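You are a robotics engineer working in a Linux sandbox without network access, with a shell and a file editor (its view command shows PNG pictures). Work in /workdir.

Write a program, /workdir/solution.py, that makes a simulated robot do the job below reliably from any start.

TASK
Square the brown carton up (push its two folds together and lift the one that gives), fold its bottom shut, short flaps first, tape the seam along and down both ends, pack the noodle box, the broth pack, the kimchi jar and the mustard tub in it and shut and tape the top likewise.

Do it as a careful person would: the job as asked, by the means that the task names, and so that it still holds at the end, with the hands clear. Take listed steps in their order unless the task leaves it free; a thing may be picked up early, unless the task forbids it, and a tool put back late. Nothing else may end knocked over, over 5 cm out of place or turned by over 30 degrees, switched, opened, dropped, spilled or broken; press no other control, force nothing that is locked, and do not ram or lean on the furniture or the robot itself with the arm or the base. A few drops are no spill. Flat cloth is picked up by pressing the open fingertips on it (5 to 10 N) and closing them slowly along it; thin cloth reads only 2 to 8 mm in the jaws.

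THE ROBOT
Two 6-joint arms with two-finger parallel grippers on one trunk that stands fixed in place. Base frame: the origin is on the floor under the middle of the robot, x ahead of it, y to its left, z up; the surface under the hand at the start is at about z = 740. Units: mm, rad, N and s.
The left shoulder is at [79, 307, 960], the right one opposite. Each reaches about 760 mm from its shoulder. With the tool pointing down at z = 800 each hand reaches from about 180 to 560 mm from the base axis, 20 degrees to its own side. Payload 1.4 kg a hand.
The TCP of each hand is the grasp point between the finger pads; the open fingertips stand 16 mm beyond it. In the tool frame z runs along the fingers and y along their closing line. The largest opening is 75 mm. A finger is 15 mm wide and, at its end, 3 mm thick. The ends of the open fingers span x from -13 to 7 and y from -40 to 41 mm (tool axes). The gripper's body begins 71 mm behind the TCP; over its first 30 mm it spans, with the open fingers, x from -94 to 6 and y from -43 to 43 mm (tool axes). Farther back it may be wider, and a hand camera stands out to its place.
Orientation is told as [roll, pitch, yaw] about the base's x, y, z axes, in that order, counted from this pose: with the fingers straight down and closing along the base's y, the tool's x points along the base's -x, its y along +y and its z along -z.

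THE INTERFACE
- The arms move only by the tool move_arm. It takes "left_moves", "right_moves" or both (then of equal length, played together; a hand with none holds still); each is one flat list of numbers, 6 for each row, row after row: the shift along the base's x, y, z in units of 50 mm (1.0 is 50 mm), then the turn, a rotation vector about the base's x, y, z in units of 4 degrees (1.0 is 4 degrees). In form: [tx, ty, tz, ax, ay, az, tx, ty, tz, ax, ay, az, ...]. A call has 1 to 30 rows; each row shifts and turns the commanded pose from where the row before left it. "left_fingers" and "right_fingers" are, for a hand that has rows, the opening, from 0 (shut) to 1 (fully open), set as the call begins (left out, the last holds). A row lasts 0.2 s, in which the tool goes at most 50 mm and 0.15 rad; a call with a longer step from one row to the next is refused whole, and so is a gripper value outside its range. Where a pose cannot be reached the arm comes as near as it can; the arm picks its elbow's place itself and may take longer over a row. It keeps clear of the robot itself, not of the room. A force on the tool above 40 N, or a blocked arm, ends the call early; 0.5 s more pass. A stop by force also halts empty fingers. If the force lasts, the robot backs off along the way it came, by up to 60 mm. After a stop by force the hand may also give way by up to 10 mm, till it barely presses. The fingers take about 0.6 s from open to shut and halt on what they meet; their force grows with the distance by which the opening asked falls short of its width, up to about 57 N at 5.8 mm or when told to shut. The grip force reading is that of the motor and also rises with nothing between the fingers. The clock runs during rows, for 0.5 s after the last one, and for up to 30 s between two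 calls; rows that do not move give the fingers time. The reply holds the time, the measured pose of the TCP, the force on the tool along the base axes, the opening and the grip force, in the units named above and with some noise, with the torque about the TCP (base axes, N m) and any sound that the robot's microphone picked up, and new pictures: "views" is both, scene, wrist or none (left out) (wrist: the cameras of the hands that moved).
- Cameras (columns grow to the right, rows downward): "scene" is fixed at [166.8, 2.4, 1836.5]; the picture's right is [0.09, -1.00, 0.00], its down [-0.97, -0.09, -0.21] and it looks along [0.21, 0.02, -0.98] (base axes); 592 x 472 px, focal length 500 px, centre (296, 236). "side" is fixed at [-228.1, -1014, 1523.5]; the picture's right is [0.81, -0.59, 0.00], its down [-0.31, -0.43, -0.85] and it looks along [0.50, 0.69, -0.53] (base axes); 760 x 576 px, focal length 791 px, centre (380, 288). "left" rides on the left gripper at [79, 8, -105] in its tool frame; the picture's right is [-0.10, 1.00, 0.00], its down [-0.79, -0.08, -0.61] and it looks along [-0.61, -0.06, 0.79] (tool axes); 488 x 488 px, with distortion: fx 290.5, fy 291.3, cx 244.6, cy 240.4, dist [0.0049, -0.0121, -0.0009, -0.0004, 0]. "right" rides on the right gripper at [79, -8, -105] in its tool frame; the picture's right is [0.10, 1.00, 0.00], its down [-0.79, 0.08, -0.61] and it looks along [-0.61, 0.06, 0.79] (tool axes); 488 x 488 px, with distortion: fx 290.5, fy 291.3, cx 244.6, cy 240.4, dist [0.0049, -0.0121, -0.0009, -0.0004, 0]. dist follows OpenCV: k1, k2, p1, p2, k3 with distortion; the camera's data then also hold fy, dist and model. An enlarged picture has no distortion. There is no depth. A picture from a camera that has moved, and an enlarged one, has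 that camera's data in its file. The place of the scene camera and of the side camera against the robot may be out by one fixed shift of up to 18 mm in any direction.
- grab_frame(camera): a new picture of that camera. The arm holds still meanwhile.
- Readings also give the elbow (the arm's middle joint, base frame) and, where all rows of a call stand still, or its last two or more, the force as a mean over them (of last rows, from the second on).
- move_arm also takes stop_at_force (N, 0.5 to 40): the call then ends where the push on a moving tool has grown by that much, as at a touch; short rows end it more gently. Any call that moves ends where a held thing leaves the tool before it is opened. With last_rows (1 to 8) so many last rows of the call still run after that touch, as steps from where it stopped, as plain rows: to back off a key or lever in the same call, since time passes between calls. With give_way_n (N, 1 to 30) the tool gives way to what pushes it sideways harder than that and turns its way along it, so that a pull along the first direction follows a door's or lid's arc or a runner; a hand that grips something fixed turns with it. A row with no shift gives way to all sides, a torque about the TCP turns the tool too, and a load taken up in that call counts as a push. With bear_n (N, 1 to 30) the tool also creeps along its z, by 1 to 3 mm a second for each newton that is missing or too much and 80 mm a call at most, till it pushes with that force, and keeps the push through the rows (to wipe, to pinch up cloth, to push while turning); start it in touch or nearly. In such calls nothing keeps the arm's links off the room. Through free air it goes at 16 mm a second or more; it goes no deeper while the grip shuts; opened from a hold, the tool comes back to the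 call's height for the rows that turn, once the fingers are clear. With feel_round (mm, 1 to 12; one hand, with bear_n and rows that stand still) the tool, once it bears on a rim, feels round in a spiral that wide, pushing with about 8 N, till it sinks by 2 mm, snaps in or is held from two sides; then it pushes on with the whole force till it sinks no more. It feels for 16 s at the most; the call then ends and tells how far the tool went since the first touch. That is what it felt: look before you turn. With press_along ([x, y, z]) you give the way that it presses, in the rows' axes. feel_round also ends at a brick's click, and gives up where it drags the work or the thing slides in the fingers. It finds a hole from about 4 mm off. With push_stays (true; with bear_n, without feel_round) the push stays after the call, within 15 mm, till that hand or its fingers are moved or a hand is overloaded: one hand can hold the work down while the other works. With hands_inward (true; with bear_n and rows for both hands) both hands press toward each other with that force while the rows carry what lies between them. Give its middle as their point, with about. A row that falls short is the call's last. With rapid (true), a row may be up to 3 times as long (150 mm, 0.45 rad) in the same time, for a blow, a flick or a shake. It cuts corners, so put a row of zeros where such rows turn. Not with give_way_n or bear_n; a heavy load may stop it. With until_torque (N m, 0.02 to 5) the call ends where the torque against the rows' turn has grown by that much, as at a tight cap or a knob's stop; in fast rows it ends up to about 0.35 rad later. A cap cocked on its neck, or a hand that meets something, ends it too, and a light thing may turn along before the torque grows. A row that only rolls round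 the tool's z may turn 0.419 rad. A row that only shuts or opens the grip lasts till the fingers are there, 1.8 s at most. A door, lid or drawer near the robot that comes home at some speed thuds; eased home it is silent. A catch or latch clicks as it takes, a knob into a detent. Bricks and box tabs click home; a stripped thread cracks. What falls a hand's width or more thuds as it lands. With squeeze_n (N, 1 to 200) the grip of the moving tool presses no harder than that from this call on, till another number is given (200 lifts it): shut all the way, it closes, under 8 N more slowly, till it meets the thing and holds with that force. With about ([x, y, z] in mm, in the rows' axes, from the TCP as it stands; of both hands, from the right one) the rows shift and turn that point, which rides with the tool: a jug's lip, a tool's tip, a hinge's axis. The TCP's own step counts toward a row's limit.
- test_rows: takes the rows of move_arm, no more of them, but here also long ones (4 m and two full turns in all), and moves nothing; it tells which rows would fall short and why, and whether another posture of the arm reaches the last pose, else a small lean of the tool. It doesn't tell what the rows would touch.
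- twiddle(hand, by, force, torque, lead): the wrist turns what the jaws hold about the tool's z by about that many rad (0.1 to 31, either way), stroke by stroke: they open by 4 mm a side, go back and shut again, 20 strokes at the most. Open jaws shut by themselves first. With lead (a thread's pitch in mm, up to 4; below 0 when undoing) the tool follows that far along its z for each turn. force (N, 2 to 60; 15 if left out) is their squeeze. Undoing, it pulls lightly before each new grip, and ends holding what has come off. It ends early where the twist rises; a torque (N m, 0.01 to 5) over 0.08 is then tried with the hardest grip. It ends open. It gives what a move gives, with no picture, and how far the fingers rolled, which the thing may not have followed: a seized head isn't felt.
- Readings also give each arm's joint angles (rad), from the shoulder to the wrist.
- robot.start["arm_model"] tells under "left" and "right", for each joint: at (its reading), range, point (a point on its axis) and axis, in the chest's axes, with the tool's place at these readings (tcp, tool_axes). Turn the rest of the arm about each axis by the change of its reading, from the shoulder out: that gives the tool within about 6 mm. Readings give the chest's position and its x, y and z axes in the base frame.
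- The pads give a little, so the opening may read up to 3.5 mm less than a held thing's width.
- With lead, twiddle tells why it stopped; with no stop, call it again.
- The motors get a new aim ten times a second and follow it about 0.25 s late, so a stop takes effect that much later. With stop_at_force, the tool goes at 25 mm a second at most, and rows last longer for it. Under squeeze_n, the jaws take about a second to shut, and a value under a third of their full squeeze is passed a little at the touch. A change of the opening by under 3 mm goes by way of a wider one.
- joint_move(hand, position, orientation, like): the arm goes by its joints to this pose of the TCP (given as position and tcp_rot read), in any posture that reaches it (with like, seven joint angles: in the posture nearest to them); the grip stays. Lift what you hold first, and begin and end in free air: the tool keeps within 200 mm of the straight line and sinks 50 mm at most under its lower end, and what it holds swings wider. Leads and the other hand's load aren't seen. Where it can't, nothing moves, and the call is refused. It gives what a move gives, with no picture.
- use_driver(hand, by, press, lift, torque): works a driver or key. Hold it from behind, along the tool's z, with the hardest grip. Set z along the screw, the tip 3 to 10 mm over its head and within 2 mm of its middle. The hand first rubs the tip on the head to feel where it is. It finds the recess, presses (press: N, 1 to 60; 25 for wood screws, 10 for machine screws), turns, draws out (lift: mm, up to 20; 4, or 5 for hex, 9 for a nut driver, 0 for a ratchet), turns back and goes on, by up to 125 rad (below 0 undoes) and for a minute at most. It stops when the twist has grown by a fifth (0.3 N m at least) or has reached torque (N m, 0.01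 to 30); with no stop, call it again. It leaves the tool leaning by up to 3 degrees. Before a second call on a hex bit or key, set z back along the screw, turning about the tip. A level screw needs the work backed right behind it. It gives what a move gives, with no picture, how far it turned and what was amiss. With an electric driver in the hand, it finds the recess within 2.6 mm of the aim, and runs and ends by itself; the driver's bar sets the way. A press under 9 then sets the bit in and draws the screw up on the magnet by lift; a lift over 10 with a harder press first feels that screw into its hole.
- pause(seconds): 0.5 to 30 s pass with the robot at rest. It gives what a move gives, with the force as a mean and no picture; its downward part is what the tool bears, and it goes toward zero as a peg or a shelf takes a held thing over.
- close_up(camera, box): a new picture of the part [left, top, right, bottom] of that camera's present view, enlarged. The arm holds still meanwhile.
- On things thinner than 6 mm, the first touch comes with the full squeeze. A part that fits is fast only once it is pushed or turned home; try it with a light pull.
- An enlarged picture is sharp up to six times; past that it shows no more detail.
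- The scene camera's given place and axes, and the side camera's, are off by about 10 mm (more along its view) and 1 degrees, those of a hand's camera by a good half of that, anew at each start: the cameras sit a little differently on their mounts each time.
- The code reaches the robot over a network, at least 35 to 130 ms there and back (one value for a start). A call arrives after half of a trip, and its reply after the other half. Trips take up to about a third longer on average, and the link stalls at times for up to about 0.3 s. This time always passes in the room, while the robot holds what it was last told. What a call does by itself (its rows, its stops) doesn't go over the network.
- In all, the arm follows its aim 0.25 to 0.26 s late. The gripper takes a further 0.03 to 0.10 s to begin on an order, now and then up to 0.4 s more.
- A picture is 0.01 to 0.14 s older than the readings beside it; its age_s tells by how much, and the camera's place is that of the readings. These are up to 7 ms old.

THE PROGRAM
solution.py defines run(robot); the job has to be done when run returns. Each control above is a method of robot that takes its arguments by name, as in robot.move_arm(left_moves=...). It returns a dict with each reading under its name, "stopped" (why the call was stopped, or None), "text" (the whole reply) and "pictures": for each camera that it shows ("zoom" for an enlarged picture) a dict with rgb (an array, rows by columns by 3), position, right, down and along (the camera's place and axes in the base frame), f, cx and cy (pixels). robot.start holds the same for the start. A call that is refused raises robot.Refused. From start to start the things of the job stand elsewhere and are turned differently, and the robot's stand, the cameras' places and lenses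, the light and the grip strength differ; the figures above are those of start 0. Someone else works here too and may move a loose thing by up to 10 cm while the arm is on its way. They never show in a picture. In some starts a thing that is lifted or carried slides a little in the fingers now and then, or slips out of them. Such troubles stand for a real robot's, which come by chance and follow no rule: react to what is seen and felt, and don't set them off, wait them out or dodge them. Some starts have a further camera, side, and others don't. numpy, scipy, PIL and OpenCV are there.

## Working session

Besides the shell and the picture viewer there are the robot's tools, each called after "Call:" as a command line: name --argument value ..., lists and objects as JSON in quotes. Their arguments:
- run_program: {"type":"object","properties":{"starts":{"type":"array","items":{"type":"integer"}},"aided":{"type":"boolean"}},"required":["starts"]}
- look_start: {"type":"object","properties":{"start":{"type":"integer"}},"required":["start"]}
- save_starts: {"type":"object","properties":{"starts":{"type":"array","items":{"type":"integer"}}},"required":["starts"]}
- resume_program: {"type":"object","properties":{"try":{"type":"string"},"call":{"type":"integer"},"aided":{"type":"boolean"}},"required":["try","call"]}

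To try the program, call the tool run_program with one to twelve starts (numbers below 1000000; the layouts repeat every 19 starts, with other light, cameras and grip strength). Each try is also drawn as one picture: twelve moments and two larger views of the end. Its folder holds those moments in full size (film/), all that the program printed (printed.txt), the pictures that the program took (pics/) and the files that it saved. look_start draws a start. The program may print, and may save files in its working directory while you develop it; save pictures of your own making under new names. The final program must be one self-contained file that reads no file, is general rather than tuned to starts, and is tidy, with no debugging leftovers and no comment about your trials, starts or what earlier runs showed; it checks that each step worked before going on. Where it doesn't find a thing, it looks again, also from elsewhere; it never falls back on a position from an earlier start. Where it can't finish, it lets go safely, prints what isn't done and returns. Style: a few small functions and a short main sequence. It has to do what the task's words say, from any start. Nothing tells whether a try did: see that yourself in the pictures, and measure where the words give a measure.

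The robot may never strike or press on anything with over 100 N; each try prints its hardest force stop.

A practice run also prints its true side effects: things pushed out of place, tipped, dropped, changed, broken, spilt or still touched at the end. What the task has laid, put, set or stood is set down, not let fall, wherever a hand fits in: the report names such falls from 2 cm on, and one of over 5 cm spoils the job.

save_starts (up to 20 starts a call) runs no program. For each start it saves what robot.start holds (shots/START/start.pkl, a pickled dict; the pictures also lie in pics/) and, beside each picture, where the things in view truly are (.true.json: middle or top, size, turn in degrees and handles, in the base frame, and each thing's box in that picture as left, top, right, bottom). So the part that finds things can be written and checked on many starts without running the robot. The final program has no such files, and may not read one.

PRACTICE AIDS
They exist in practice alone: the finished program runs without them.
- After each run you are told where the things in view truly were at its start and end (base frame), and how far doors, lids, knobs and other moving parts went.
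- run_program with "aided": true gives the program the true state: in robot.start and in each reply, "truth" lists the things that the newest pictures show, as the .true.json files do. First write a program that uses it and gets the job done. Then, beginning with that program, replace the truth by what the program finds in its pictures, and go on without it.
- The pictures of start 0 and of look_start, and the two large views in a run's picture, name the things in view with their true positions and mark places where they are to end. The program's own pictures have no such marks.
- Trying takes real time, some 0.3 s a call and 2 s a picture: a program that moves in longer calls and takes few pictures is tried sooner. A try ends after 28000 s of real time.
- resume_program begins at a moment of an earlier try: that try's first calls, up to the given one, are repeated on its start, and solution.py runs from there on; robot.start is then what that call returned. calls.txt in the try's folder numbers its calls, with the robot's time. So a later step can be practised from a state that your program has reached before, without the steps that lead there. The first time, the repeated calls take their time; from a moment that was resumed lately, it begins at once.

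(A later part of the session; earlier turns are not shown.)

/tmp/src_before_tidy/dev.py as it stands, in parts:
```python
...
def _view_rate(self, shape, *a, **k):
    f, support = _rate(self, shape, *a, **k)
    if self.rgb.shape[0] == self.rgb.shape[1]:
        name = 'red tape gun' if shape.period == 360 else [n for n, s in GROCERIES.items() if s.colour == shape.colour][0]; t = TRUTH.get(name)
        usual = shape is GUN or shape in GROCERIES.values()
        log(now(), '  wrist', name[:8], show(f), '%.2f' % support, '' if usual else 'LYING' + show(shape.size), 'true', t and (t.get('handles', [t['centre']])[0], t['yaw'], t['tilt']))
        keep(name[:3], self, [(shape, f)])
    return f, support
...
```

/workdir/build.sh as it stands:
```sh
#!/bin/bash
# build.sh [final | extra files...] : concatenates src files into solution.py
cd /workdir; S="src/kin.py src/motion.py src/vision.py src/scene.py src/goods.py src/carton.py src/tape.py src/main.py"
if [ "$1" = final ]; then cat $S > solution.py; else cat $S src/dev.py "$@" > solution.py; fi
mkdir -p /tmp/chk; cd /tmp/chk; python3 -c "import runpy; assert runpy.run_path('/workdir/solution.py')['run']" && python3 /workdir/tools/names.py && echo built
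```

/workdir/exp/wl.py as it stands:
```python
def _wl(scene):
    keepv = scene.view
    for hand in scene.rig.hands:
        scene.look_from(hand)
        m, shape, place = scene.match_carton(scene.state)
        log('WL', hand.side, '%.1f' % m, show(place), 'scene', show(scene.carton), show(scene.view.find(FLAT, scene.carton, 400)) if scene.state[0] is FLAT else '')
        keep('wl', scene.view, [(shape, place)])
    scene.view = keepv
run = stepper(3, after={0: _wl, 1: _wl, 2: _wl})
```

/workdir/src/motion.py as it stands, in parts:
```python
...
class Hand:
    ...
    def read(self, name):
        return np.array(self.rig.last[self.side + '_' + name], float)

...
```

```bash
cd /workdir && cat src/scene.py src/main.py
```

```text
LONG, SHORT, WALL, FLAP, CARD = 220.0, 150.0, 112.0, 75.0, 3.5
OUTER_LONG, OUTER_SHORT = LONG + 2 * CARD, SHORT + 2 * CARD
UPRIGHT, UPTURNED = WALL + CARD, WALL + FLAP
TIP_OVER = turn(Y, 90) @ turn(Z, 90)


def sheared(parts, way, angles):
    """One state of the carton: its shapes when it is out of square by these angles."""
    return [Shape([part + np.outer(part @ way, X) * np.tan(deg * RAD) for part in parts],
                  180, 'brown', 0.8, 'brown', 'not brown') for deg in angles]


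def lying(height):
    """The carton on its side; height: from its far end to the hinges of the flaps at its near end."""
    return sheared([block(OUTER_LONG, height + FLAP, OUTER_SHORT)], -Z, (-3, 1, 5, 10))


def standing(height):
    return sheared([block(OUTER_LONG, OUTER_SHORT, height)], Y, (-3, 0, 3, 6, 9, 13))


def folded(height, *angles):
    """The carton with its short flaps in and its far and near long flap bent in by these angles."""
    flaps = [np.array([(a, side * (OUTER_SHORT / 2 - r * sin(deg)), height + r * cos(deg))
                       for a in (-OUTER_LONG / 2, OUTER_LONG / 2) for r in (0, FLAP)])
             for side, deg in zip((-1, 1), angles)]
    return sheared([block(OUTER_LONG, OUTER_SHORT, height), *flaps], Y, (-3, 2, 7))


def toppled(shape):
    """How a thing looks on its broad side."""
    part = (shape.parts[0] - shape.size[2] / 2 * Z) @ TIP_OVER.T
    return Shape([part - part[:, 2].min() * Z], 180, shape.colour, shape.share)


def finger(side, width):
    """The end of a finger, in the tool's frame."""
    ends = ((5, 17, 2.5), (-7, 17, 2.5), (5, -10, 7.5), (-31, -10, 7.5), (5, -24, 12.5), (-44, -24, 12.5))
    return np.array([(x, side * (width / 2 + y), z) for x, z, thick in ends for y in (0, thick)])


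FLAT, = sheared([block(365, 261, 9)], Z, [0])
GROCERIES = {'noodle box': Shape([block(150, 48, 34)], 180, 'pale', 0.6),
             'broth pack': Shape([block(56, 40, 64)], 180, 'blue', 0.5),
             'kimchi jar': Shape([drum(54, 60)], 1, 'red', 0.15),
             'mustard tub': Shape([drum(46, 40)], 1, 'yellow', 0.15)}
GUN = Shape([block(129, 21, 26, vec(7.5, 0, 16)), drum(72, 1, vec(130, 26, 54))], 360, 'red', 0.7, 'red', 'not red')
DROOP = vec(9, -8, 0)  # how far the tips of level hands hang back from their readings
PLATFORM = Zone(Frame(10, 0), 300, 860, 124, margin=4)
MAP = np.stack(np.broadcast_arrays(np.arange(0, 900, 5.0)[:, None], np.arange(-750, 650, 5.0), TABLE), -1)


def fingertip_offset(view, poses):
    """How far from these poses of the shut hands a picture shows their fingertips."""
    tips = np.vstack([finger(-1, 0), finger(1, 0)])
    rough, _ = view.slide(*view.outline([p + tips @ R.T for p, R in poses]), grid(48, 48, 3), 'grey', 2)
    fits = [view.fit([tips], p + rough, R, vec(15, 15, 0.01, 0.01, 0.01, 3), 12, 'grey', 'not grey') for p, R in poses]
    offsets = [seen - p for (seen, _, support), (p, _) in zip(fits, poses) if support > 0.4]
    check(offsets, 'the fingertips are not in sight')
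    return np.mean(offsets, 0)


class Scene:
    """What the cameras have shown: the groceries still on the table, the carton, and where there is bare table."""

    def __init__(self, rig):
        self.rig, self.shift, self.view = rig, ZERO, None
        self.things, self.fallen, self.errors = dict.fromkeys(GROCERIES), {}, {}
        self.fetches, self.handovers = Counter(), defaultdict(list)
        self.carton, self.state, self.shape = Frame(400, -200, 90), [FLAT], FLAT
        self.bare = np.zeros(MAP.shape[:2], bool)
        self.leaflet = self.edge = self.station = self.decoys = self.room = self.gun = None

    def look(self):
        """A new picture from the scene camera, with the arms out of the way."""
        self.rig.park()
        self.view = View(self.rig.picture('scene'), self.shift)
        if self.decoys is not None:
            self.view.ignore(self.decoys)

    def look_from(self, hand):
        """A new picture of the carton's place from a hand's camera, held high."""
        out = hand.outward(self.carton.origin)
        P = SHOULDER[hand.side] + 250 * out + 100 * Z
        hand.go(*hand.swing(hand.pose(P, aim(self.carton.origin - 60 * out - P, -out))), jaws=OPENING)
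        self.view = self.close_view(hand)
        self.rig.park()

    def close_view(self, hand):
        """A picture from a hand's camera, which is placed by where it shows the open fingers."""
        hand.sync()
        view, p = View(self.rig.picture(hand.side)), hand.where(TCP)
        fingers = [finger(side, hand.width) - 8 * Z for side in (-1, 1)]
        spread = vec(12, 12, 12, 0.01, 0.01, 0.01)
        seen, _, support = view.fit(fingers, p - hand.axes @ hand.mount, hand.axes, spread, 14, 'dark', 'light')
        if support > 0.48:
            hand.mount = (p - seen) @ hand.axes
        view.origin = view.origin + hand.axes @ hand.mount
        return view

    def search(self, hand, shapes, places):
        """Look for a thing with a hand's camera from above these places; gives the shape that fits and its place."""
        for place in places:
            out = hand.outward(place.origin)
            P = SHOULDER[hand.side] + out * min((place.origin - SHOULDER[hand.side]) @ out - 40, 380)
            hand.go(*hand.route(P, aim(place.origin - P, -out), P[2]), jaws=OPENING)
            view = self.close_view(hand)
            fits = [(*view.rate(shape, place, 200, 25, 3, doubt=0.5), shape) for shape in shapes]
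            found, support, shape = max(fits, key=lambda fit: fit[1] + 0.02 * (fit[2] is shapes[0]))
            if support > 0.35:
                return shape, Frame(*found.origin[:2], found.azimuth).facing(place.azimuth, shape.period)
        return None, None

    def match_carton(self, state):
        """How badly the scene picture fits the carton in a state; and the shape and place that fit best."""
        def fitted(shape, guess):
            found, _ = self.view.match(shape, guess, 1, 0.01)
            return self.view.misfit(shape, found), shape, Frame(*found.origin[:2], found.azimuth)

        fits, azimuth = [fitted(state[0], self.carton)], self.carton.azimuth
        if fits[0][0] > 3:
            guesses = [guess.facing(azimuth) for guess, _ in self.view.guesses(state[0], self.carton.origin, 200)]
            guesses += [guess.moved(by=azimuth - guess.azimuth) for guess in guesses[:1]]
            fits += [fitted(state[0], guess) for guess in guesses if abs(guess.azimuth - azimuth) < 65]
        place = min(fits, key=lambda fit: fit[0])[2]
        return min((fitted(shape, place) for shape in state), key=lambda fit: fit[0])

    def find_carton(self, likely=None, *others):
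        """Look for the carton in its last state, or in a likely one unless another fits clearly better."""
        states = [likely or self.state, *others]
        for hand in (None, None, *self.rig.hands):
            self.look_from(hand) if hand else self.look()
            fits = [self.match_carton(state) for state in states]
            best = int(np.argmin([fit[0] + 0.5 * (k > 0) for k, fit in enumerate(fits)]))
            if fits[best][0] < 8.5:
                self.state, (_, self.shape, self.carton) = states[best], fits[best]
                if not hand:
                    self.find_groceries()
                return self.carton
        raise Failed('the carton is not in any shape that it should have')

    def is_shut(self):
        """Whether the last picture shows the carton's top as one even face, without a dark gap."""
        top = self.carton.moved(z=self.shape.size[2]).world(grid(90, 50, 10))
        light = self.view.sample('lightness', self.view.project(top[None]))
        return np.ptp(np.percentile(light, (3, 97))) < 0.8

    def find_inside(self, shape, place):
        """Where near a place a thing stands in the carton, by the far edges of its top; or None."""
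        def fitted(by):
            points, normals = self.view.outline([place.moved(by=by).world(shape.parts[0])])
            top = points[:, 2] > place.origin[2] + shape.size[2] - 1
            return self.view.slide(points[top], normals[top], grid(36, 24, 1.5) @ self.carton.axes.T, shape.colour, 1.2)

        offset, share = max(map(fitted, (0, -3, 3, -6, 6)), key=lambda fit: fit[1])
        return place.origin + offset if share > 0.3 else None

    def find_groceries(self):
        """Note where the scene picture shows groceries and bare table; a hidden or unmoved thing keeps its place."""
        self.bare |= self.view.sample('table', self.view.project(MAP)) > 0.5
        for name, last in self.things.items():
            found = self.view.find(GROCERIES[name], last or Frame(430, 130), 150 if last else 330)
            if found and name not in self.fallen and (name != 'noodle box' or self.leaflet.local(found.origin)[0] < 60):
                if not last or last.distance(found) >= 18:
                    self.things[name] = Frame(*found.origin[:2], found.azimuth)
                self.mark_bare(GROCERIES[name], found)
        self.room = 5 * distance_transform_edt(self.bare)

    def mark_bare(self, shape, place):
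        self.bare |= np.all(abs(place.local(MAP))[..., :2] < shape.size[:2] / 2 + 6, -1)

    def room_at(self, points):
        """How far these points are from the table's edge and from things that are no part of the job."""
        cells = np.round((points - MAP[0, 0])[:, :2] / 5).astype(int)
        return self.room[tuple(np.clip(cells, 0, np.array(self.bare.shape) - 1).T)].min()

    def find_flat(self, depth=1):
        """The flat carton's place in a new scene picture; a hand's camera tells where to look if it does not show."""
        for hand in self.rig.hands:
            self.look()
            flat = self.view.find(FLAT, self.carton, 300, depth)
            if flat:
                return flat
            self.look_from(hand)
            self.carton = self.view.find(FLAT, self.carton, 400) or self.carton
        raise Failed('the flat carton is not in sight')

    def place_camera(self):
        """Correct the scene camera's height by the flat carton's size, and its place by the fingertips."""
        flat = self.find_flat(depth=40)
        self.shift = self.shift + (TABLE - flat.origin[2]) * Z

        def profile(hand, height):
            P = vec(max(flat.origin[0], 380), flat.origin[1] + 25 + 75 * hand.sign, height)
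            out = hand.outward(P)
            return hand.pose(P, aim(slant(out, 68), hand.sign * np.cross(Z, out)))

        self.rig.gather(profile, [940], 0, 0)
        self.rig.both(profile, [860])
        view = View(self.rig.picture('scene'), self.shift)
        poses = [(hand.where(TCP), hand.axes) for hand in self.rig.hands]
        self.rig.both(profile, [940])
        self.shift = self.shift - fingertip_offset(view, poses) - DROOP

    def find_decoys(self):
        """Note what else than the flat carton looks brown."""
        brown = np.maximum(self.view.masks['brown'], self.view.masks['tape'])
        corners = self.view.project(self.carton.world(block(*FLAT.size + (20, 20, 0))))
        cv2.fillConvexPoly(brown, cv2.convexHull(corners.astype(np.int32)), 0)
        self.decoys = cv2.dilate(trimmed(brown, 2), np.ones((5, 5))) > 0

    def find_limits(self):
        """Find the foot of the leaflet behind the flat carton, and the table's near edge."""
        x, y, _ = self.carton.origin
        pixels, xs, ys = self.view.project(MAP), MAP[:, 0, 0], MAP[0, :, 1]
        table = self.view.sample('table', pixels)
        ended = (uniform_filter1d(table + self.view.sample('brown', pixels), 3, axis=0) < 0.3) & (xs > x + 100)[:, None]
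        right, left = (np.median(xs[ended.argmax(0)][abs(ys - y - side) < 60]) - 5 for side in (-100, 50))
        self.leaflet = Frame((left + right) / 2, y - 25, np.clip(azimuth_of((150, right - left)), -9, 9))
        beside = (table > 0.5) & (abs(ys - y) < 400)
        self.edge = self.leaflet.moved(np.percentile(self.leaflet.local(MAP[beside])[:, 0], 0.5))


# ---------------------------------------------------------------- the job

TRIES = 8


def back_off(scene):
    """After a mishap: set down what is still held, and take the hands up and away."""
    scene.rig.pause(1)
    for hand in scene.rig.hands:
        if hand.holds and hand.width > 15:
            put_back(hand) if hand.holds in GROCERIES else scene.gun.put_down()
        elif hand.holds in scene.things:
            scene.fallen[hand.holds] = Frame(*hand.where()[:2])
        elif hand.holds == 'tape gun':
            scene.gun.fell()
        hand.holds, hand.weight = None, 0
        if not hand.parked:
            hand.relax()
            hand.grip(max(hand.width + 12, 30))
            hand.leave(-45 * hand.axes[:, 2], speed=100)
            hand.go(*hand.rise(TABLE + scene.shape.size[2] + 60))
    scene.things.update({name: None for name in scene.fallen if name in scene.things})
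    scene.rig.park()


def worked(scene, step, *args):
    try:
        step(scene, *args)
        return True
    except (Failed, scene.rig.robot.Refused) as mishap:
        print('Mishap:', mishap)
        return False


def attempt(scene, step, *args):
    """Do a step; after a mishap, back off and give False."""
    if worked(scene, step, *args):
        return True
    check(any(worked(scene, back_off) for _ in range(4)), 'the hands could not back off')
    return False


def persist(scene, step, *args):
    """Do a step that checks itself; if it fails, look again and repeat it."""
    for _ in range(TRIES):
        if attempt(scene, step, *args):
            return
        if scene.station:
            scene.find_carton()
    raise Failed('it failed %d times' % TRIES)


def change(scene, after, step, *args):
    """Do a step till the carton is seen in the state that it should leave it in."""
    before = scene.state
    for _ in range(TRIES):
        scene.find_carton(*((after, before) if attempt(scene, step, *args) else (before, after)))
        if scene.state is after:
            return
    raise Failed('the carton stayed as it was')


def survey(scene):
    """Place the scene camera, and find the carton, the groceries, the table's limits and the tape gun."""
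    scene.place_camera()
    flat = scene.find_flat()
    scene.carton = Frame(*flat.origin[:2], flat.azimuth)
    scene.find_limits()
    scene.find_decoys()
    scene.mark_bare(FLAT, scene.carton)
    scene.find_groceries()
    scene.gun = Gun(scene)
    choose_station(scene)


JOB = [('find the things', persist, survey),
       ('square the carton up', change, lying(UPTURNED), square_up),
       ('stand it bottom up', change, standing(UPTURNED + FLAP), stand_up, UPTURNED),
       ('fold the short bottom flaps', persist, fold_short_flaps, UPTURNED),
       ('fold the long bottom flaps', persist, fold_long_flaps, UPTURNED),
       ('tape the bottom', persist, tape, UPTURNED, 6),
       ('turn the carton over', turn_over),
       *[('pack the ' + name, persist, pack, name) for name in PACKING],
       ('fold the short top flaps', persist, fold_short_flaps, UPRIGHT),
       ('fold the long top flaps', persist, fold_long_flaps, UPRIGHT),
       ('tape the top', persist, tape, UPRIGHT, 9),
       ('put the tape gun back', persist, put_gun_back)]


def run(robot):
    scene = Scene(Rig(robot))
    for k, (_, driver, *step) in enumerate(JOB):
        try:
            driver(scene, *step)
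        except (Failed, robot.Refused) as mishap:
            print('Stopped, as %s. Not done: %s.' % (mishap, ', '.join(words for words, *_ in JOB[k:])))
            worked(scene, back_off)
            return
```

```bash
cd /workdir && cat src/vision.py src/motion.py
```

```text
# ---------------------------------------------------------------- seeing

def trimmed(mask, size):
    """A mask without its parts that are thinner than a size."""
    return cv2.morphologyEx(mask, cv2.MORPH_OPEN, np.ones((size, size)))


def bridged(mask, size):
    """A mask without its gaps that are narrower than a size."""
    return cv2.morphologyEx(mask, cv2.MORPH_CLOSE, np.ones((size, size)))


class Shape:
    """How a thing looks: its convex parts, the turn after which they look the same, its own colour and
    that colour's share of it, and the colours inside and outside its outline."""

    def __init__(self, parts, period, colour, share, inside='thing', outside='table'):
        self.parts, self.period, self.colour, self.share = parts, period, colour, share
        self.inside, self.outside = inside, outside
        self.size = np.ptp(np.vstack(parts), axis=0)


class View:
    """A picture with its camera, sorted by colour."""

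    def __init__(self, picture, shift=ZERO):
        self.origin = picture['position'] + shift
        self.axes = np.column_stack([picture[k] for k in ('right', 'down', 'along')])
        self.lens = np.array([[picture['f'], 0, picture['cx']], [0, picture.get('fy', picture['f']), picture['cy']], Z])
        rgb = picture['rgb']
        if picture.get('dist') is not None:
            rgb = cv2.undistort(rgb, self.lens, np.array(picture['dist'], float))
        r, g, b = np.log(cv2.GaussianBlur(rgb.astype(np.float32), (0, 0), 0.7) + 12).transpose(2, 0, 1)
        green, warm, light = g - (r + b) / 2, (r - b) / 2, (r + g + b) / 3
        white = (abs(green) < 0.04) & (abs(warm) < 0.12) & (light > 4)
        if white.mean() > 0.003:
            warm = warm - np.median(warm[white])
        table = (green > 0.1) & (abs(warm) < 0.1)
        light = light - (np.median(light[table]) if table.mean() > 0.01 else np.percentile(light, 70))
        least_green = np.interp(light, (-1, 0, 0.3), (0.1, 0.075, 0.04))
        table = (green - warm > least_green) & (green + warm > 0.03) & (abs(warm) < 0.15)
        dark = (light < -0.35) & ~table & (abs(warm) < 0.13) & (green > -0.1)
        red = (green < -0.12) & (warm > 0.15)
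        brown = (warm > 0.12) & (green > -0.06) & (green < 0.16) & ~table
        grey = (light < 0.1) & ~table & (abs(warm) < 0.1) & (green > -0.1)
        masks = {'table': table, 'dark': dark, 'light': ~dark, 'thing': ~table & ~dark, 'grey': grey, 'not grey': ~grey,
                 'red': red, 'not red': ~red & ~dark, 'brown': brown, 'not brown': ~brown,
                 'pale': (light > -0.1) & ~table & (abs(warm - 0.03) < 0.12) & (green > -0.05),
                 'tape': (warm > 0.25) & (green > 0.08) & (green < 0.62 * warm),
                 'blue': warm < -0.17, 'yellow': (green > 0.16) & (warm > 0.2), 'lightness': light}
        self.masks = {name: mask.astype(np.float32) for name, mask in masks.items()}

    def project(self, P):
        seen = (P - self.origin) @ self.axes @ self.lens.T
        return seen[..., :2] / np.maximum(seen[..., 2:], 1)

    def sample(self, mask, pixels):
        return cv2.remap(self.masks[mask], pixels.astype(np.float32), None, cv2.INTER_LINEAR)

    def outline(self, parts):
        """Points along the common outline of convex parts, and the way out at each in the picture."""
        points, normals, hulls = [], [], []
        for part in parts:
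            pixels = self.project(part).astype(np.float32)
            hull = cv2.convexHull(pixels, returnPoints=False).ravel()
            hulls.append(pixels[hull])
            for i, j in zip(hull, np.roll(hull, -1)):
                step = pixels[j] - pixels[i]
                count = int(np.clip(norm(step) / 3, 1, 60))
                points += [part[i] + (part[j] - part[i]) * (k + 0.5) / count for k in range(count)]
                normals += [unit((step[1], -step[0]))] * count
        points, normals = np.array(points), np.array(normals)
        outer = [all(cv2.pointPolygonTest(hull, tuple(pixel), False) < 0 for hull in hulls)
                 for pixel in self.project(points) + 3 * normals]
        return points[outer], normals[outer]

    def ignore(self, decoys):
        """Leave out what is brown without the carton; count glare on card, and all that card encloses, as carton."""
        card = np.maximum(self.masks['brown'], self.masks['tape']) * ~decoys
        glare = bridged(trimmed(card, 15), 35) * (1 - self.masks['table']) * self.masks['light']
        card = binary_fill_holes(bridged(np.maximum(card, glare), 5)) | decoys
        self.masks['brown'], self.masks['not brown'] = (card & ~decoys).astype(np.float32), (~card).astype(np.float32)

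    def edges(self, pixels, normals, reach, inside, outside):
        """How far out from each pixel the inside gives way to the outside, and whether it does."""
        steps = np.arange(-reach - 4, reach + 4.1, 0.5)
        lines = pixels[:, None] + steps[:, None] * normals[:, None]
        inner, outer = (uniform_filter1d(self.sample(mask, lines), 5) for mask in (inside, outside))
        score = inner[:, :-12] * outer[:, 12:] * (1 - 0.25 * abs(steps[6:-6]) / reach)
        best = steps[6:-6][score.argmax(1)]
        weight = score ** 4 * (abs(steps[6:-6] - best[:, None]) < 4) + 1e-9
        return weight @ steps[6:-6] / weight.sum(1), score.max(1) > 0.5

    def slide(self, points, normals, offsets, mask, step):
        """The offset that puts most points of an outline on the border of a mask, and their share."""
        pixels = self.project(points + offsets[:, None])
        shares = (self.sample(mask, pixels - step * normals) * (1 - self.sample(mask, pixels + step * normals))).mean(1)
        return offsets[shares.argmax()], shares.max()

    def fit(self, parts, origin, axes, spread, reach, inside, outside):
        """Shift and turn a model till its outline lies on edges; spread: how far (mm, degrees) it may be off.
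        Gives its origin, its axes and the share of its outline that was found."""
        def posed(points, x):
            return origin + x[:3] + (points - origin) @ Rotation.from_rotvec(x[3:] * RAD).as_matrix().T

        parts, x = [origin + part @ axes.T for part in parts], np.zeros(6)
        pixel = norm(origin - self.origin) / self.lens[0, 0]
        for share in (1, 1, 0.6, 0.4, 0.25, 0.15, 0.1):
            points, normals = self.outline([posed(part, x) for part in parts])
            pixels = self.project(points)
            width = max(3.0, round(share * reach / pixel))
            gaps, found = self.edges(pixels, normals, width, inside, outside)
            points = origin + (points - origin - x[:3]) @ Rotation.from_rotvec(x[3:] * RAD).as_matrix()
            shifts = [self.project(posed(points, x + d)) - pixels for d in np.eye(6)]
            slopes = np.column_stack([(shift * normals).sum(1) for shift in shifts])
            step, prior = np.zeros(6), np.diag(30 / np.square(spread))
            for _ in range(4):
                weights = found / (1 + np.square((gaps - slopes @ step) / (0.4 * width)))
                step = np.linalg.solve(slopes.T * weights @ slopes + prior, slopes.T @ (weights * gaps) - prior @ x)
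            x = x + step
        visible = np.mean(sum(self.sample(mask, pixels[:, None]) for mask in (inside, outside)) > 0.5)
        support = np.mean(found & (abs(gaps - slopes @ step) < max(1.5, 2.5 / pixel))) / max(visible, 0.75)
        return origin + x[:3], Rotation.from_rotvec(x[3:] * RAD).as_matrix() @ axes, support

    def guesses(self, shape, near, radius):
        """The likeliest places of a shape within a radius, with their scores, from a map at the shape's height."""
        cell = max(3.0, shape.size[:2].min() / 25)
        extent = int(np.linalg.norm(np.vstack(shape.parts)[:, :2], axis=1).max() / cell) + 6
        span = np.arange(-int(radius / cell) - extent, int(radius / cell) + extent + 1) * cell
        plane = np.stack(np.broadcast_arrays(near[0] + span, near[1] + span[:, None], TABLE + 0.7 * shape.size[2]), -1)
        maps = [self.sample(name, self.project(plane)) for name in (shape.colour, shape.inside, shape.outside)]
        azimuths, scores = np.arange(0, shape.period, 10), []
        for azimuth in azimuths:
            body = np.zeros((2 * extent + 1,) * 2, np.float32)
            for part in shape.parts:
                corners = np.round((part @ turn(Z, azimuth).T)[:, :2] / cell + extent).astype(np.int32)
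                cv2.fillConvexPoly(body, cv2.convexHull(corners), 1)
            rim = cv2.dilate(body, np.ones((9, 9))) - cv2.dilate(body, np.ones((3, 3)))
            colour, full, free = (cv2.filter2D(m, -1, k / k.sum()) for m, k in zip(maps, (body, body, rim)))
            scores.append(np.minimum(colour / shape.share, 1) * full ** 2 * (0.2 + free))
        best, guesses = np.max(scores, 0) * (np.hypot(span, span[:, None]) <= radius), []
        while best.max() > 0.15 and len(guesses) < 3:
            i, j = np.unravel_index(best.argmax(), best.shape)
            guesses.append((Frame(*plane[i, j, :2], azimuths[np.argmax([s[i, j] for s in scores])]), float(best[i, j])))
            cv2.circle(best, (int(j), int(i)), extent // 2, 0, -1)
        return guesses

    def match(self, shape, guess, depth, tilt):
        """The place near a guess where a shape fits, and the share of its outline found there."""
        spread, top = vec(30, 30, depth, tilt, tilt, 15), shape.size[2]
        origin, axes, support = self.fit(shape.parts, guess.origin, guess.axes, spread, 12 + top / 8,
                                         shape.inside, shape.outside)
        x, y, z = origin + top * (axes[:, 2] - Z)
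        return Frame(x, y, azimuth_of(axes[:, 0]), z), support

    def misfit(self, shape, place):
        """How wide (pixels) the border is, on average, in which a shape at a place and the picture differ."""
        body = np.zeros_like(self.masks[shape.inside])
        for part in shape.parts:
            corners = np.round(16 * self.project(place.world(part))).astype(np.int32)
            cv2.fillConvexPoly(body, cv2.convexHull(corners), 1, shift=4)
        round_it = cv2.dilate(body, np.ones((61, 61))) - body
        wrong = body * self.masks[shape.outside] + round_it * self.masks[shape.inside]
        return wrong.sum() / (4 * np.sqrt(body.sum() + 1))

    def isolated(self, shape):
        """The shape as told from any background by the convex patches of its own colour."""
        own = bridged(trimmed(self.masks[shape.colour], 2), 7)
        for contour in cv2.findContours(own.astype(np.uint8), cv2.RETR_EXTERNAL, cv2.CHAIN_APPROX_SIMPLE)[0]:
            cv2.fillConvexPoly(own, cv2.convexHull(contour), 1)
        self.masks['patch'], self.masks['no patch'] = own, (1 - own) * self.masks['light']
        return Shape(shape.parts, shape.period, shape.colour, shape.share, 'patch', 'no patch')

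    def best_match(self, shape, near, radius, depth, tilt):
        guesses = self.guesses(shape, near.origin, radius)
        if guesses and shape.period > 1:
            guess, score = guesses[0]
            guesses += [(guess.moved(by=by), score) for by in (near.azimuth - guess.azimuth, shape.period / 2)]
        matches = [(*self.match(shape, guess, depth, tilt), score) for guess, score in guesses]
        return max(matches, key=lambda m: m[1] * m[2], default=(None, 0, 0))[:2]

    def rate(self, shape, near, radius, depth=1, tilt=0.01, doubt=0):
        """Where a shape fits best, and the share of its outline found; the table may seem off by a depth and a tilt.
        If that share is under doubt against the table, the shape is also looked for by its own colour."""
        matches = [self.best_match(shape, near, radius, depth, tilt)]
        if matches[0][1] < doubt:
            matches.append(self.best_match(self.isolated(shape), near, radius, depth, tilt))
        return max(matches, key=lambda m: m[1])

    def find(self, shape, near, *how, **options):
        """Where a shape stands, or None."""
        frame, support = self.rate(shape, near, *how, **options)
        return frame.facing(near.azimuth, shape.period) if support > 0.3 else None


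SHORTFALL = re.compile(r'(\w+) hand out of reach.*?row (\d+).*?short by ([\d.]+) mm')


class Hand:
    """One arm. Its joints are springs, so it is aimed past where it is to be by what its loads bend it.

    An aim is a pair of the TCP's position and axes; p and R are the last one given.
    """

    def __init__(self, rig, side):
        self.rig, self.side, self.sign = rig, side, 1 if side == 'left' else -1
        self.weight, self.centre, self.mount, self.table = 0.0, TCP, ZERO, TABLE
        self.holds = self.source = None
        self.rest = chain(side, vec(self.sign * 1.1, -0.25, 1.65, 1.35, 0, 0))[1]
        self.sync()

    def read(self, name):
        return np.array(self.rig.last[self.side + '_' + name], float)

    @property
    def axes(self):
        return Rotation.from_euler('xyz', self.read('tcp_rot')).as_matrix() @ DOWN

    @property
    def width(self):
        return float(self.read('grip_width'))

    @property
    def parked(self):
        return norm(self.p - self.rest[0]) < 30

    def where(self, point=TIP):
        return self.read('position') + self.axes @ point

    def outward(self, P):
        return unit((P - SHOULDER[self.side]) * (1, 1, 0))

    def reaches(self, P, R, point=TIP, margin=0):
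        return slack(self.side, P - R @ point, R) > 0.06 + margin / 150

    def leaned(self, P, R, point=TIP):
        """Axes R, leaned outward as far as it takes to reach P with them."""
        choices = (turn(np.cross(self.outward(P), Z), lean) @ R for lean in range(0, 60, 3))
        return next((Q for Q in choices if self.reaches(P, Q, point)), R)

    def pose(self, P, R, push=ZERO, point=TIP):
        """The aim that brings a point of the tool to P, with axes R, while it pushes there with this force."""
        bend = np.zeros(6)
        for _ in range(2):
            q = posture(self.side, P, R, point, bend)
            hinges, (p, Q) = chain(self.side, q)
            forces = [(P, push), (p + Q @ self.centre, self.weight * Z)]
            bend = vec(*[sum(axis @ np.cross(at - place, f) for at, f in forces) for axis, place in hinges]) / STIFFNESS
        return chain(self.side, q + bend)[1]

    def line(self, A, B, R, point=TIP):
        """The aims on the straight way from A to B."""
        places = np.linspace(A, B, 2 + int(norm(B - A) / 40))
        return [self.pose(P, self.leaned(P, R, point), point=point) for P in places]

    def swing(self, goal, start=None):
        """The aims on the way to a goal when each joint turns evenly."""
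        a, b = joints(self.side, *(start or (self.p, self.R))), joints(self.side, *goal)
        steps = 1 + int(abs(b - a).max() / 0.25)
        return [chain(self.side, a + (b - a) * k / steps)[1] for k in range(1, steps)] + [goal]

    def rise(self, height, point=TIP):
        """The aims straight up to a height."""
        here = self.where(point)
        if here[2] >= height - 5:
            return [(self.p, self.R)]
        return self.line(here, vec(*here[:2], height), self.axes, point)[1:]

    def route(self, P, R, height, point=TIP):
        """The aims up to a height, across and down to P."""
        up, down = self.rise(height, point), self.line(vec(*P[:2], max(height, P[2])), P, R, point)
        return up + self.swing(down[0], up[-1]) + down[1:]

    def sync(self):
        """Work the aim out from the readings; right only where the tool touches nothing."""
        self.p, self.R = self.pose(self.where(TCP), self.axes, point=TCP)

    def relax(self):
        """Stop pushing."""
        self.go(self.pose(self.where(), self.axes), speed=100)

    def go(self, *aims, jaws=None, **options):
        return self.rig.play({self: list(aims)}, {self: jaws}, **options)

    def shift(self, d, **options):
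        return self.go((self.p + d, self.R), **options)

    def leave(self, d, **options):
        """Go by d into free air."""
        self.shift(d, **options)
        self.sync()

    def settle(self, P, R, point=TIP):
        """Bring a point of the free tool closely to P."""
        self.go(self.pose(P, R, point=point), speed=80)
        self.sync()
        self.go(self.pose(P, R, point=point), speed=60)

    def touch(self, d, force):
        """Feel along d; True where the tool seemed to meet something."""
        return not self.shift(d, speed=15, stop_at_force=force)

    def lower(self, drop, force, **options):
        """Creep down till the tool presses with a force, which it must within a drop; gives where its tip then is."""
        heights = [self.where()[2]]
        while len(heights) < 2 or heights[-2] - heights[-1] > force:
            check(heights[0] - heights[-1] < drop, 'the %s hand met nothing under it' % self.side)
            self.grip(None, 9, bear_n=force, press_along=DOWNWARD, **options)
            heights.append(self.where()[2])
        self.sync()
        return self.where()

    def bear(self, P, R, push, point=TIP, tries=6):
        """From P on, go the way of a push until something takes it; gives where the point then is."""
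        way = unit(push)
        for _ in range(tries):
            p, Q = self.pose(P, R, push, point)
            self.go((p, Q), speed=50)
            free, F = self.pose(P, R, point=point)
            gone, give = (self.where(point) - P) @ way, (p + Q @ point - free - F @ point) @ way
            if gone < 0.35 * give:
                return self.where(point)
            P = P + gone * way
        raise Failed('the %s hand did not meet the carton' % self.side)

    def grip(self, jaws, rows=4, **options):
        self.go(*[(self.p, self.R)] * rows, jaws=jaws, **options)


class Rig:
    """Both arms, and what the robot has heard."""

    def __init__(self, robot):
        self.robot, self.last, self.heard = robot, robot.start, []
        self.hands = self.left, self.right = Hand(self, 'left'), Hand(self, 'right')

    def play(self, paths, jaws=None, speed=220.0, spin=38.0, patience=8, **options):
        """Take the hands through their aims together (mm/s, degrees/s). False where a touch ended it."""
        tracks, call = self.tracks(paths, speed, spin), dict(options)
        for hand, track in tracks.items():
            call[hand.side + '_moves'] = [float(v) for (p0, R0), (p1, R1) in zip(track, track[1:31])
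                                          for v in np.r_[(p1 - p0) / 50, rotvec(R1 @ R0.T) / (4 * RAD)]]
            if jaws and jaws.get(hand) is not None:
                call[hand.side + '_fingers'] = min(jaws[hand] / OPENING, 1.0)
        self.last = self.robot.move_arm(**call)
        text = self.last['text']
        self.heard += ' '.join(line for line in text.split('\n') if 'heard' in line).replace(',', ' ').split()
        if self.last['stopped']:
            self.sync(*tracks)
            check('stop_at_force' in options, self.last['stopped'])
            return False
        short = {side: (int(row), float(miss)) for side, row, miss in SHORTFALL.findall(text)}
        row = min([30, len(track) - 1] + [row for row, _ in short.values()])
        for hand, track in tracks.items():
            (p0, R0), (p1, R1) = track[row - 1:row + 1]
            back = min(short.get(hand.side, (0, 0))[1] / max(norm(p1 - p0), 1), 1)
            hand.p, hand.R = p1 + back * (p0 - p1), cv2.Rodrigues(back * rotvec(R0 @ R1.T))[0] @ R1
        ended = row == len(track) - 1
        check(all(miss < (6 if ended else 60) and patience for _, miss in short.values()), 'a pose was out of reach')
        rest = {hand: track[row + 1:] for hand, track in tracks.items()}
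        return ended or self.play(rest, jaws, speed * 1.01, spin * 1.01, patience - bool(short), **options)

    @staticmethod
    def tracks(paths, speed, spin):
        """The aims of each hand, row by row."""
        tracks = {hand: [(hand.p, hand.R)] for hand in paths}
        for k in range(max(map(len, paths.values()))):
            legs = {hand: (tracks[hand][-1], nearest(hand.side, *path[min(k, len(path) - 1)]))
                    for hand, path in paths.items()}
            seconds = max(max(norm(p1 - p0) / speed, norm(rotvec(R1 @ R0.T)) / (spin * RAD))
                          for (p0, R0), (p1, R1) in legs.values())
            shares = np.linspace(0, 1, 1 + max(1, int(np.ceil(seconds / 0.2))))[1:]
            for hand, ((p0, R0), (p1, R1)) in legs.items():
                w = rotvec(R1 @ R0.T)
                tracks[hand] += [nearest(hand.side, p0 + (p1 - p0) * t, cv2.Rodrigues(w * t)[0] @ R0) for t in shares]
        return tracks

    def both(self, aim_of, *steps, **options):
        """Take both hands through the aims that a function gives for each hand and step."""
        self.play({hand: [aim_of(hand, *step) for step in steps] for hand in self.hands}, **options)

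    def gather(self, aim_of, step, left, right):
        """Swing both hands to such an aim, with their jaws open this wide."""
        self.play({hand: hand.swing(aim_of(hand, *step)) for hand in self.hands}, {self.left: left, self.right: right})

    def squeeze(self, aim_of, first, steps, force, speed):
        """Press the fingertips toward each other at a first step, and keep up that force through the others."""
        self.both(aim_of, (*first, 24, 0))
        self.both(aim_of, (*first, 0, 0), (*first, 0, force), speed=40)
        self.both(aim_of, *[(*step, 0, force) for step in [first] * 8 + steps],
                  speed=speed, bear_n=force, hands_inward=True)
        self.both(aim_of, (*steps[-1], 0, 0), (*steps[-1], 30, 0), speed=50)
        self.sync()

    def park(self, *hands):
        """Swing hands, or else both, to their sides, out of the scene camera's view of the table."""
        away = {hand: hand.swing(hand.rest) for hand in hands or self.hands if not hand.parked}
        if away:
            self.play(away)
            self.sync(*away)

    def sync(self, *hands):
        for hand in hands or self.hands:
            hand.sync()

    def pause(self, seconds):
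        self.last = self.robot.pause(seconds=seconds)

    def listen(self):
        """The sounds heard since the last listening."""
        heard, self.heard = self.heard, []
        return heard

    def picture(self, camera):
        return self.robot.grab_frame(camera=camera)['pictures'][camera]
```

```bash
cd /workdir && python3 - <<'E'
s=open('src/dev.py').read()
s=s.replace("    if self.rgb.shape[0] == self.rgb.shape[1]:\n        name = 'red tape gun'","    if self.rgb.shape[0] == self.rgb.shape[1] and shape.colour != 'brown':\n        name = 'red tape gun'")
open('src/dev.py','w').write(s)
E
./build.sh exp/wl.py; cat src/goods.py
```

```text
built


# ---------------------------------------------------------------- handling the groceries

def filled(*parts):
    """The corners of convex parts and points between them."""
    points = [(part + (part[:, None] - part) * k / 3).reshape(-1, 3) for part in parts for k in (0, 1)]
    return np.unique(np.vstack(points), axis=0)


# The room that the gripper's body, the camera and the wrist take on their way to a grip, and that of the open fingers.
HAND_BODY = filled(block(102, 86, 93, vec(-47, 0, -155)), block(34, 50, 104, vec(80, 0, -209)),
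                   block(70, 70, 100, vec(-44, 0, -230)))
OPEN_FINGERS = [filled(finger(side, OPENING)[1::2]) for side in (-1, 1)]
OPEN_HAND = np.vstack([HAND_BODY, *OPEN_FINGERS, block(101, 124, 10, vec(-45, 0, -62))])
GRIP_DEPTH, SQUEEZE, CARRY_HEIGHT, RIM = 19, 45, 875, TABLE + UPRIGHT + FLAP

# Where each thing goes: toward the robot from the carton's middle, the height of what it stands on, how far it may be
# off along and across the carton, the azimuth of the hand's camera, and the earlier thing that shows how the hand errs.
# Last, the fingertips' way in, along the carton and above the table: the hand is nearly as long as the carton, so each
# of its ends enters by a sidestep. The tall stacks stand in the middle, where the short flaps pass them.
Berth = namedtuple('Berth', 'across floor play camera like way')
PACKING = {'noodle box': Berth(-20, 8, (25, 9), -90, None,
                               [(0, 155), (-16, 135), (-16, 105), (14, 98), (14, 58), (0, 55)]),
           'broth pack': Berth(40, 4, (9, 8), 180, 'noodle box', [(0, 180), (0, 97), (0, 70)]),
           'kimchi jar': Berth(-20, 42, (5, 12), -90, 'noodle box', [(0, 180), (-16, 145), (-16, 110), (0, 104)]),
           'mustard tub': Berth(40, 68, (8, 12), 180, 'broth pack', [(0, 160), (0, 115)])}


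def footprint(name, place):
    length, width, _ = GROCERIES[name].size
    if GROCERIES[name].period == 1:
        return place.world(np.vstack([drum(length * k / 2, 0)[::2] for k in range(3)]))
    points = product(np.linspace(-0.5, 0.5, 11) * length, np.linspace(-0.5, 0.5, 4) * width, [0])
    return place.world(np.array(list(points)))


def obstacles(scene, but):
    """The carton, the robot's platform and the groceries other than one."""
    zones = [PLATFORM, Zone(scene.carton, *scene.shape.size)]
    for name, place in scene.things.items():
        if name != but and place:
            length, width, height = GROCERIES[name].size
            round_one = GROCERIES[name].period == 1
            zones.append(Zone(place, 0, 0, height, width / 2) if round_one else Zone(place, length, width, height))
    return zones


def grasps(name, leans=(0,), rolls=(0,)):
    """Ways to grip a thing from above: their awkwardness, and the fingertips' place and tool's axes in its frame."""
    length, _, height = GROCERIES[name].size
    step = 20 if GROCERIES[name].period == 1 else 180 if length > OPENING else 90
    return [(lean / 10 + abs(roll) / 2, (height - GRIP_DEPTH - lean / 5) * Z,
             turn(Z, azimuth) @ turn(Y, -lean) @ turn(X, roll) @ DOWN)
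            for lean, roll, azimuth in product(leans, rolls, range(0, 360, step))]


def tipping_grasps(name, look):
    """Pairs of grasps: of a thing on its side, and of the same once a quarter turn of the hand has stood it up."""
    pairs = []
    for end, lean, roll in product((0, 180), (45, 38, 52), (0, 180)):
        R, awkward = turn(Y, lean) @ turn(Z, roll) @ DOWN, abs(lean - 45) / 10
        ways = (look.size[2], turn(Z, end) @ R), (GROCERIES[name].size[2], TIP_OVER.T @ R)
        pairs.append([(awkward, height / 2 * Z + 5 * Q[:, 2], Q) for height, Q in ways])
    return pairs


def effort(scene, hand, zones, place, grasp, margin=0):
    """How awkward a grasp is at a place, by its lean and what the hand comes near; infinite if it cannot be made."""
    awkward, P, R = grasp[0], place.world(grasp[1]), place.axes @ grasp[2]
    if not hand.reaches(P, R, margin=margin):
        return np.inf
    points = P + (OPEN_HAND - TIP) @ R.T
    gap = min(points[:, 2].min() - TABLE, *[zone.gap(points) - margin for zone in zones])
    behind = (scene.leaflet.local(points) @ vec(1, 0, -0.45)).max()
    return np.inf if gap < 3 else awkward + max(15 - gap, 0) / 2 + np.clip(behind + margin + 15, 0, 50) / 5


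def packing_grasp(scene, name, place, margin=0):
    """The best upright grasp of the right hand that suits the thing's place in the carton, or None."""
    zones, choices = obstacles(scene, name), grasps(name)[1::2] if name == 'broth pack' else grasps(name)
    costs = [effort(scene, scene.rig.right, zones, place, grasp, margin) for grasp in choices]
    return choices[np.argmin(costs)] if min(costs) < 6 else None


def room_for(scene, name, zones, place):
    """How much bare table a thing would have round it at a place."""
    points = footprint(name, place)
    return min(scene.room_at(points), min(zone.gap(points) for zone in zones) - 6, PLATFORM.gap(points) - 45)


def plan_move(scene, name, drawback, pairs=None):
    """The best free place to which the left hand can bring a thing, and its grasp before and after; or None."""
    hand, start, zones = scene.rig.left, scene.things[name], obstacles(scene, name)
    pairs = pairs or [(grasp, grasp) for grasp in grasps(name, range(0, 51, 10), (0, -10, 10))]
    picks = [(effort(scene, hand, zones, start, first), first, last) for first, last in pairs]
    picks = sorted((pick for pick in picks if pick[0] < np.inf), key=lambda pick: pick[0])[:12]
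    best = (np.inf, None)
    spots = sorted(product(range(200, 640, 12), range(-60, 420, 12)), key=lambda spot: start.distance(Frame(*spot)))
    for spot, by in product(spots if picks else [], sorted(range(-90, 91, 15), key=abs)):
        place = Frame(*spot, start.azimuth + by)
        stretch = max(norm(place.origin[:2] - SHOULDER['left'][:2]) - 440, 0)
        way = start.distance(place) / 60 + abs(by) / 60 + stretch / 20
        if way + picks[0][0] >= best[0]:
            continue
        room = room_for(scene, name, zones, place)
        way += drawback(place) + max(24 - room, 0) / 2 if room > 9 else np.inf
        for cost, first, last in picks:
            if way + cost < best[0]:
                cost += way + effort(scene, hand, zones, place, last) - last[0]
                best = min(best, (cost, (place, first, last)), key=lambda plan: plan[0])
    return best[1]


def locate(scene, name):
    """Where a thing stands. The left hand looks for one that is hidden or has fallen, and stands it up if it lies."""
    usual, places = GROCERIES[name], [Frame(x, scene.carton.origin[1] + y) for y in (260, 430) for x in (380, 560, 260)]
    for _ in range(TRIES):
        if scene.things[name]:
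            return scene.things[name]
        looks = [toppled(usual)] if name in scene.fallen and usual.size[0] < OPENING else []
        likeliest = scene.fallen.get(name, places[0])
        shape, scene.things[name] = scene.search(scene.rig.left, [usual, *looks], [likeliest, *places])
        check(shape, 'the %s is not in sight' % name)
        if shape is usual:
            scene.fallen.pop(name, None)
            scene.rig.park()
        else:
            scene.fallen[name] = scene.things[name]
            move_aside(scene, name, lambda place: 0, shape, tipping_grasps(name, shape))
            scene.fallen[name], scene.things[name] = scene.things[name], None
    raise Failed('the %s would not stand up' % name)


def pick_up(scene, hand, name, grasp, height, look=None):
    """Close in on a thing by the hand's camera, till two looks agree, and grip it."""
    shape, place = look or GROCERIES[name], scene.things[name]

    def behind(distance):
        R = place.axes @ grasp[2]
        P = place.world(grasp[1]) - distance * R[:, 2]
        return P, hand.leaned(P, R)

    hand.go(*hand.route(*behind(70), height), jaws=OPENING)
    for radius, share, distances in ((130, 1, (70, 32)), (45, 1, [32]), (45, 0.7, [32]), (45, 0.5, [32])):
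        seen = scene.close_view(hand).find(shape, place, radius, 20, 3, doubt=0.75 if shape.colour == 'blue' else 0.5)
        scene.things[name] = seen and Frame(*seen.origin[:2], seen.azimuth)
        check(seen and seen.distance(place) < 45 and abs(seen.azimuth - place.azimuth) < 20,
              'the %s is not where it was' % name)
        hand.table = np.clip(seen.origin[2], TABLE - 1, TABLE + 10)
        agreed = seen.distance(place) < 6 and len(distances) == 1
        place = place.toward(Frame(*seen.origin[:2], seen.azimuth, hand.table), share)
        hand.go(*[hand.pose(*behind(distance)) for distance in distances], speed=90)
        if agreed:
            break
    untouched = hand.go(hand.pose(*behind(0)), stop_at_force=12)
    check(untouched or hand.where()[2] < behind(8)[0][2], 'the fingers landed on the %s' % name)
    take_hold(hand, name, behind(0))


def take_hold(hand, name, source):
    hand.holds, hand.source = name, source
    hand.grip(0, rows=7, squeeze_n=SQUEEZE)
    check(abs(hand.width - GROCERIES[name].size).min() < 7, 'the fingers missed the %s' % name)


def let_go(hand, drop, highest=np.inf):
    """Lower what a hand holds till it stands, which it should within a drop, and open the jaws a little."""
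    check(hand.width > 25, 'the %s slipped out of the fingers' % hand.holds)
    check(hand.lower(drop, 4)[2] < highest, 'the %s would not go down to its place' % hand.holds)
    hand.grip(hand.width + 10, rows=3)
    hand.holds = None


def put_back(hand):
    """Set what a hand holds down where it was picked up."""
    P, R = hand.source
    hand.go(*hand.route(P + 12 * Z, R, max(hand.where()[2], RIM + 80)), speed=120)
    let_go(hand, 40)


def move_aside(scene, name, drawback, look=None, pairs=None):
    """Bring a thing elsewhere with the left hand: just above the table where the way is free, else higher."""
    hand, start, zones = scene.rig.left, locate(scene, name), obstacles(scene, name)
    plan = plan_move(scene, name, drawback, pairs)
    check(plan, 'there is no room to move the %s' % name)
    place, first, last = plan
    pick_up(scene, hand, name, first, CARRY_HEIGHT, look)
    way = [start.toward(place, k / 6) for k in range(7)]
    P, R = place.world(last[1]) + (hand.table - TABLE + 12) * Z, place.axes @ last[2]
    free = (room_for(scene, name, zones, at) > 9 and effort(scene, hand, zones, at, last) < 9 for at in way[1:-1])
    if first is last and all(free):
        aims = [hand.pose(at.world(last[1]) + (hand.table - TABLE + 22) * Z, at.axes @ last[2]) for at in way[1:]]
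        hand.go(*hand.rise(P[2] + 10), *aims, hand.pose(P, R), speed=120)
    else:
        hand.go(*hand.route(P, R, P[2] + 70), speed=150)
    let_go(hand, 40)
    scene.things[name] = place
    hand.leave(-45 * R[:, 2], speed=100)
    hand.go(*hand.rise(CARRY_HEIGHT))
    scene.find_carton()
    return place


def make_room(scene, name, drawback, crowds, keep=()):
    """As long as a thing cannot be moved, clear the others out of ever wider zones."""
    for zones in crowds:
        if plan_move(scene, name, drawback):
            return
        clear(scene, zones, [*keep, name])


def clear(scene, zones, keep=(), within=0):
    """Move the groceries that stand in or close to these zones, if possible to where they stay out of the way."""
    def gap(name, place, zones):
        return min(zone.gap(footprint(name, place)) for zone in zones)

    def drawback(place):
        if gap(name, place, zones + [turning_zone(scene)]) < 10:
            return np.inf
        return 4 * (gap(name, place, [handover_zone(scene)]) < 10)

    for name in sorted(scene.things, key=lambda name: -locate(scene, name).origin[1]):
        if name not in keep and gap(name, scene.things[name], zones) <= within:
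            make_room(scene, name, drawback, [zones + [around(scene, name, margin)] for margin in (45, 90)], keep)
            persist(scene, move_aside, name, drawback)


def around(scene, name, margin):
    return Zone(locate(scene, name), *GROCERIES[name].size[:2], margin=margin)


def turning_zone(scene):
    return Zone(scene.station, 0, 0, margin=165)


def handover_zone(scene, margin=0):
    return Zone(scene.station.moved(205, 50), 90, 170, margin=margin)


def bring_near(scene, name):
    """Have the left hand bring a thing to where the right one can grip it for packing."""
    def drawback(place):
        if place.origin[1] > 200 or place.distance(scene.things[name]) < 20 or not packing_grasp(scene, name, place):
            return np.inf
        tried = sum(place.distance(other) < 30 for other in scene.handovers[name])
        return 12 * tried + next((8 - margin for margin in (8, 4) if packing_grasp(scene, name, place, margin)), 10)

    crowds = [handover_zone(scene)], [handover_zone(scene, 30)], [handover_zone(scene, 60), around(scene, name, 60)]
    make_room(scene, name, drawback, crowds)
    scene.handovers[name].append(move_aside(scene, name, drawback))


def find_packed(scene, name):
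    berth = PACKING[name]
    return scene.find_inside(GROCERIES[name], scene.carton.moved(0, berth.across, berth.floor))


def in_carton(scene, name):
    """The tool's axes for packing a thing, and the point of the tool under that thing."""
    R = aim(-Z, scene.carton.moved(by=PACKING[name].camera - 90).along)
    return R, TIP + (GROCERIES[name].size[2] - GRIP_DEPTH) * Z


def fetch(scene, name):
    """Pick a thing up with the right hand and carry it over the carton; after two failures, from another place."""
    turn_to(scene, UPRIGHT, 90, 9, leeway=4)
    scene.fetches[name] += 1
    if scene.fetches[name] % 3 == 0:
        bring_near(scene, name)
    for _ in range(2):
        if not packing_grasp(scene, name, locate(scene, name)):
            bring_near(scene, name)
    hand, grasp = scene.rig.right, packing_grasp(scene, name, scene.things[name])
    check(grasp, 'the right hand cannot grip the %s' % name)
    pick_up(scene, hand, name, grasp, RIM + 35)
    R, foot = in_carton(scene, name)
    over = scene.carton.at(0, PACKING[name].across / 2, UPRIGHT + 45) - scene.errors[name]
    hand.go(*hand.route(over, R, RIM + 25, foot), speed=150)


def take_again(scene, name, seen):
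    """Grip a thing that stands in the carton, and lift it a little."""
    hand, (R, foot) = scene.rig.right, in_carton(scene, name)
    P = seen - scene.errors[name] + (hand.table - TABLE) * Z
    hand.go(*hand.route(P + 30 * Z, R, RIM + 15, foot), jaws=GROCERIES[name].size[int(name == 'noodle box')] + 15)
    hand.go(hand.pose(P, R, point=foot), stop_at_force=12)
    take_hold(hand, name, (hand.where(), R))
    hand.shift(20 * Z, speed=60)


def stow(scene, name):
    """Lower a thing to its berth, let go, and look how far from the hand's readings it stands."""
    hand, berth, (R, foot) = scene.rig.right, PACKING[name], in_carton(scene, name)
    way = [scene.carton.at(along, berth.across, hand.table - TABLE + z) - scene.errors[name] for along, z in berth.way]
    way = [P for P in way[:-1] if P[2] < hand.where()[2] + 15] + way[-1:]
    hand.go(*[hand.pose(P, hand.leaned(P, R)) for P in way], speed=80)
    standing = hand.table + berth.floor + (foot - TIP)[2]
    let_go(hand, hand.where()[2] - standing + 25, standing + 24)
    scene.things.pop(name, None)
    left_at = hand.where(foot)
    hand.go(*hand.rise(RIM + 35), speed=120)
    scene.find_carton()
    seen = find_packed(scene, name)
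    if seen is not None:
        change = (seen - left_at - scene.errors[name]) * (1, 1, 0)
        scene.errors[name] = scene.errors[name] + change - 0.5 * (change @ R[:, 0]) * R[:, 0]


def pack(scene, name):
    """Put a thing into the carton, look where it stands and set that right; one that fell in is set down anew."""
    berth = PACKING[name]
    scene.errors.setdefault(name, scene.errors.get(berth.like, ZERO))
    if name in scene.things and (scene.things[name] or find_packed(scene, name) is None):
        fetch(scene, name)
        stow(scene, name)
    for _ in range(3):
        seen = find_packed(scene, name)
        if seen is None:
            return
        if name not in scene.things and np.all(abs(scene.carton.local(seen)[:2] - (0, berth.across)) < berth.play):
            return
        take_again(scene, name, seen)
        stow(scene, name)
```

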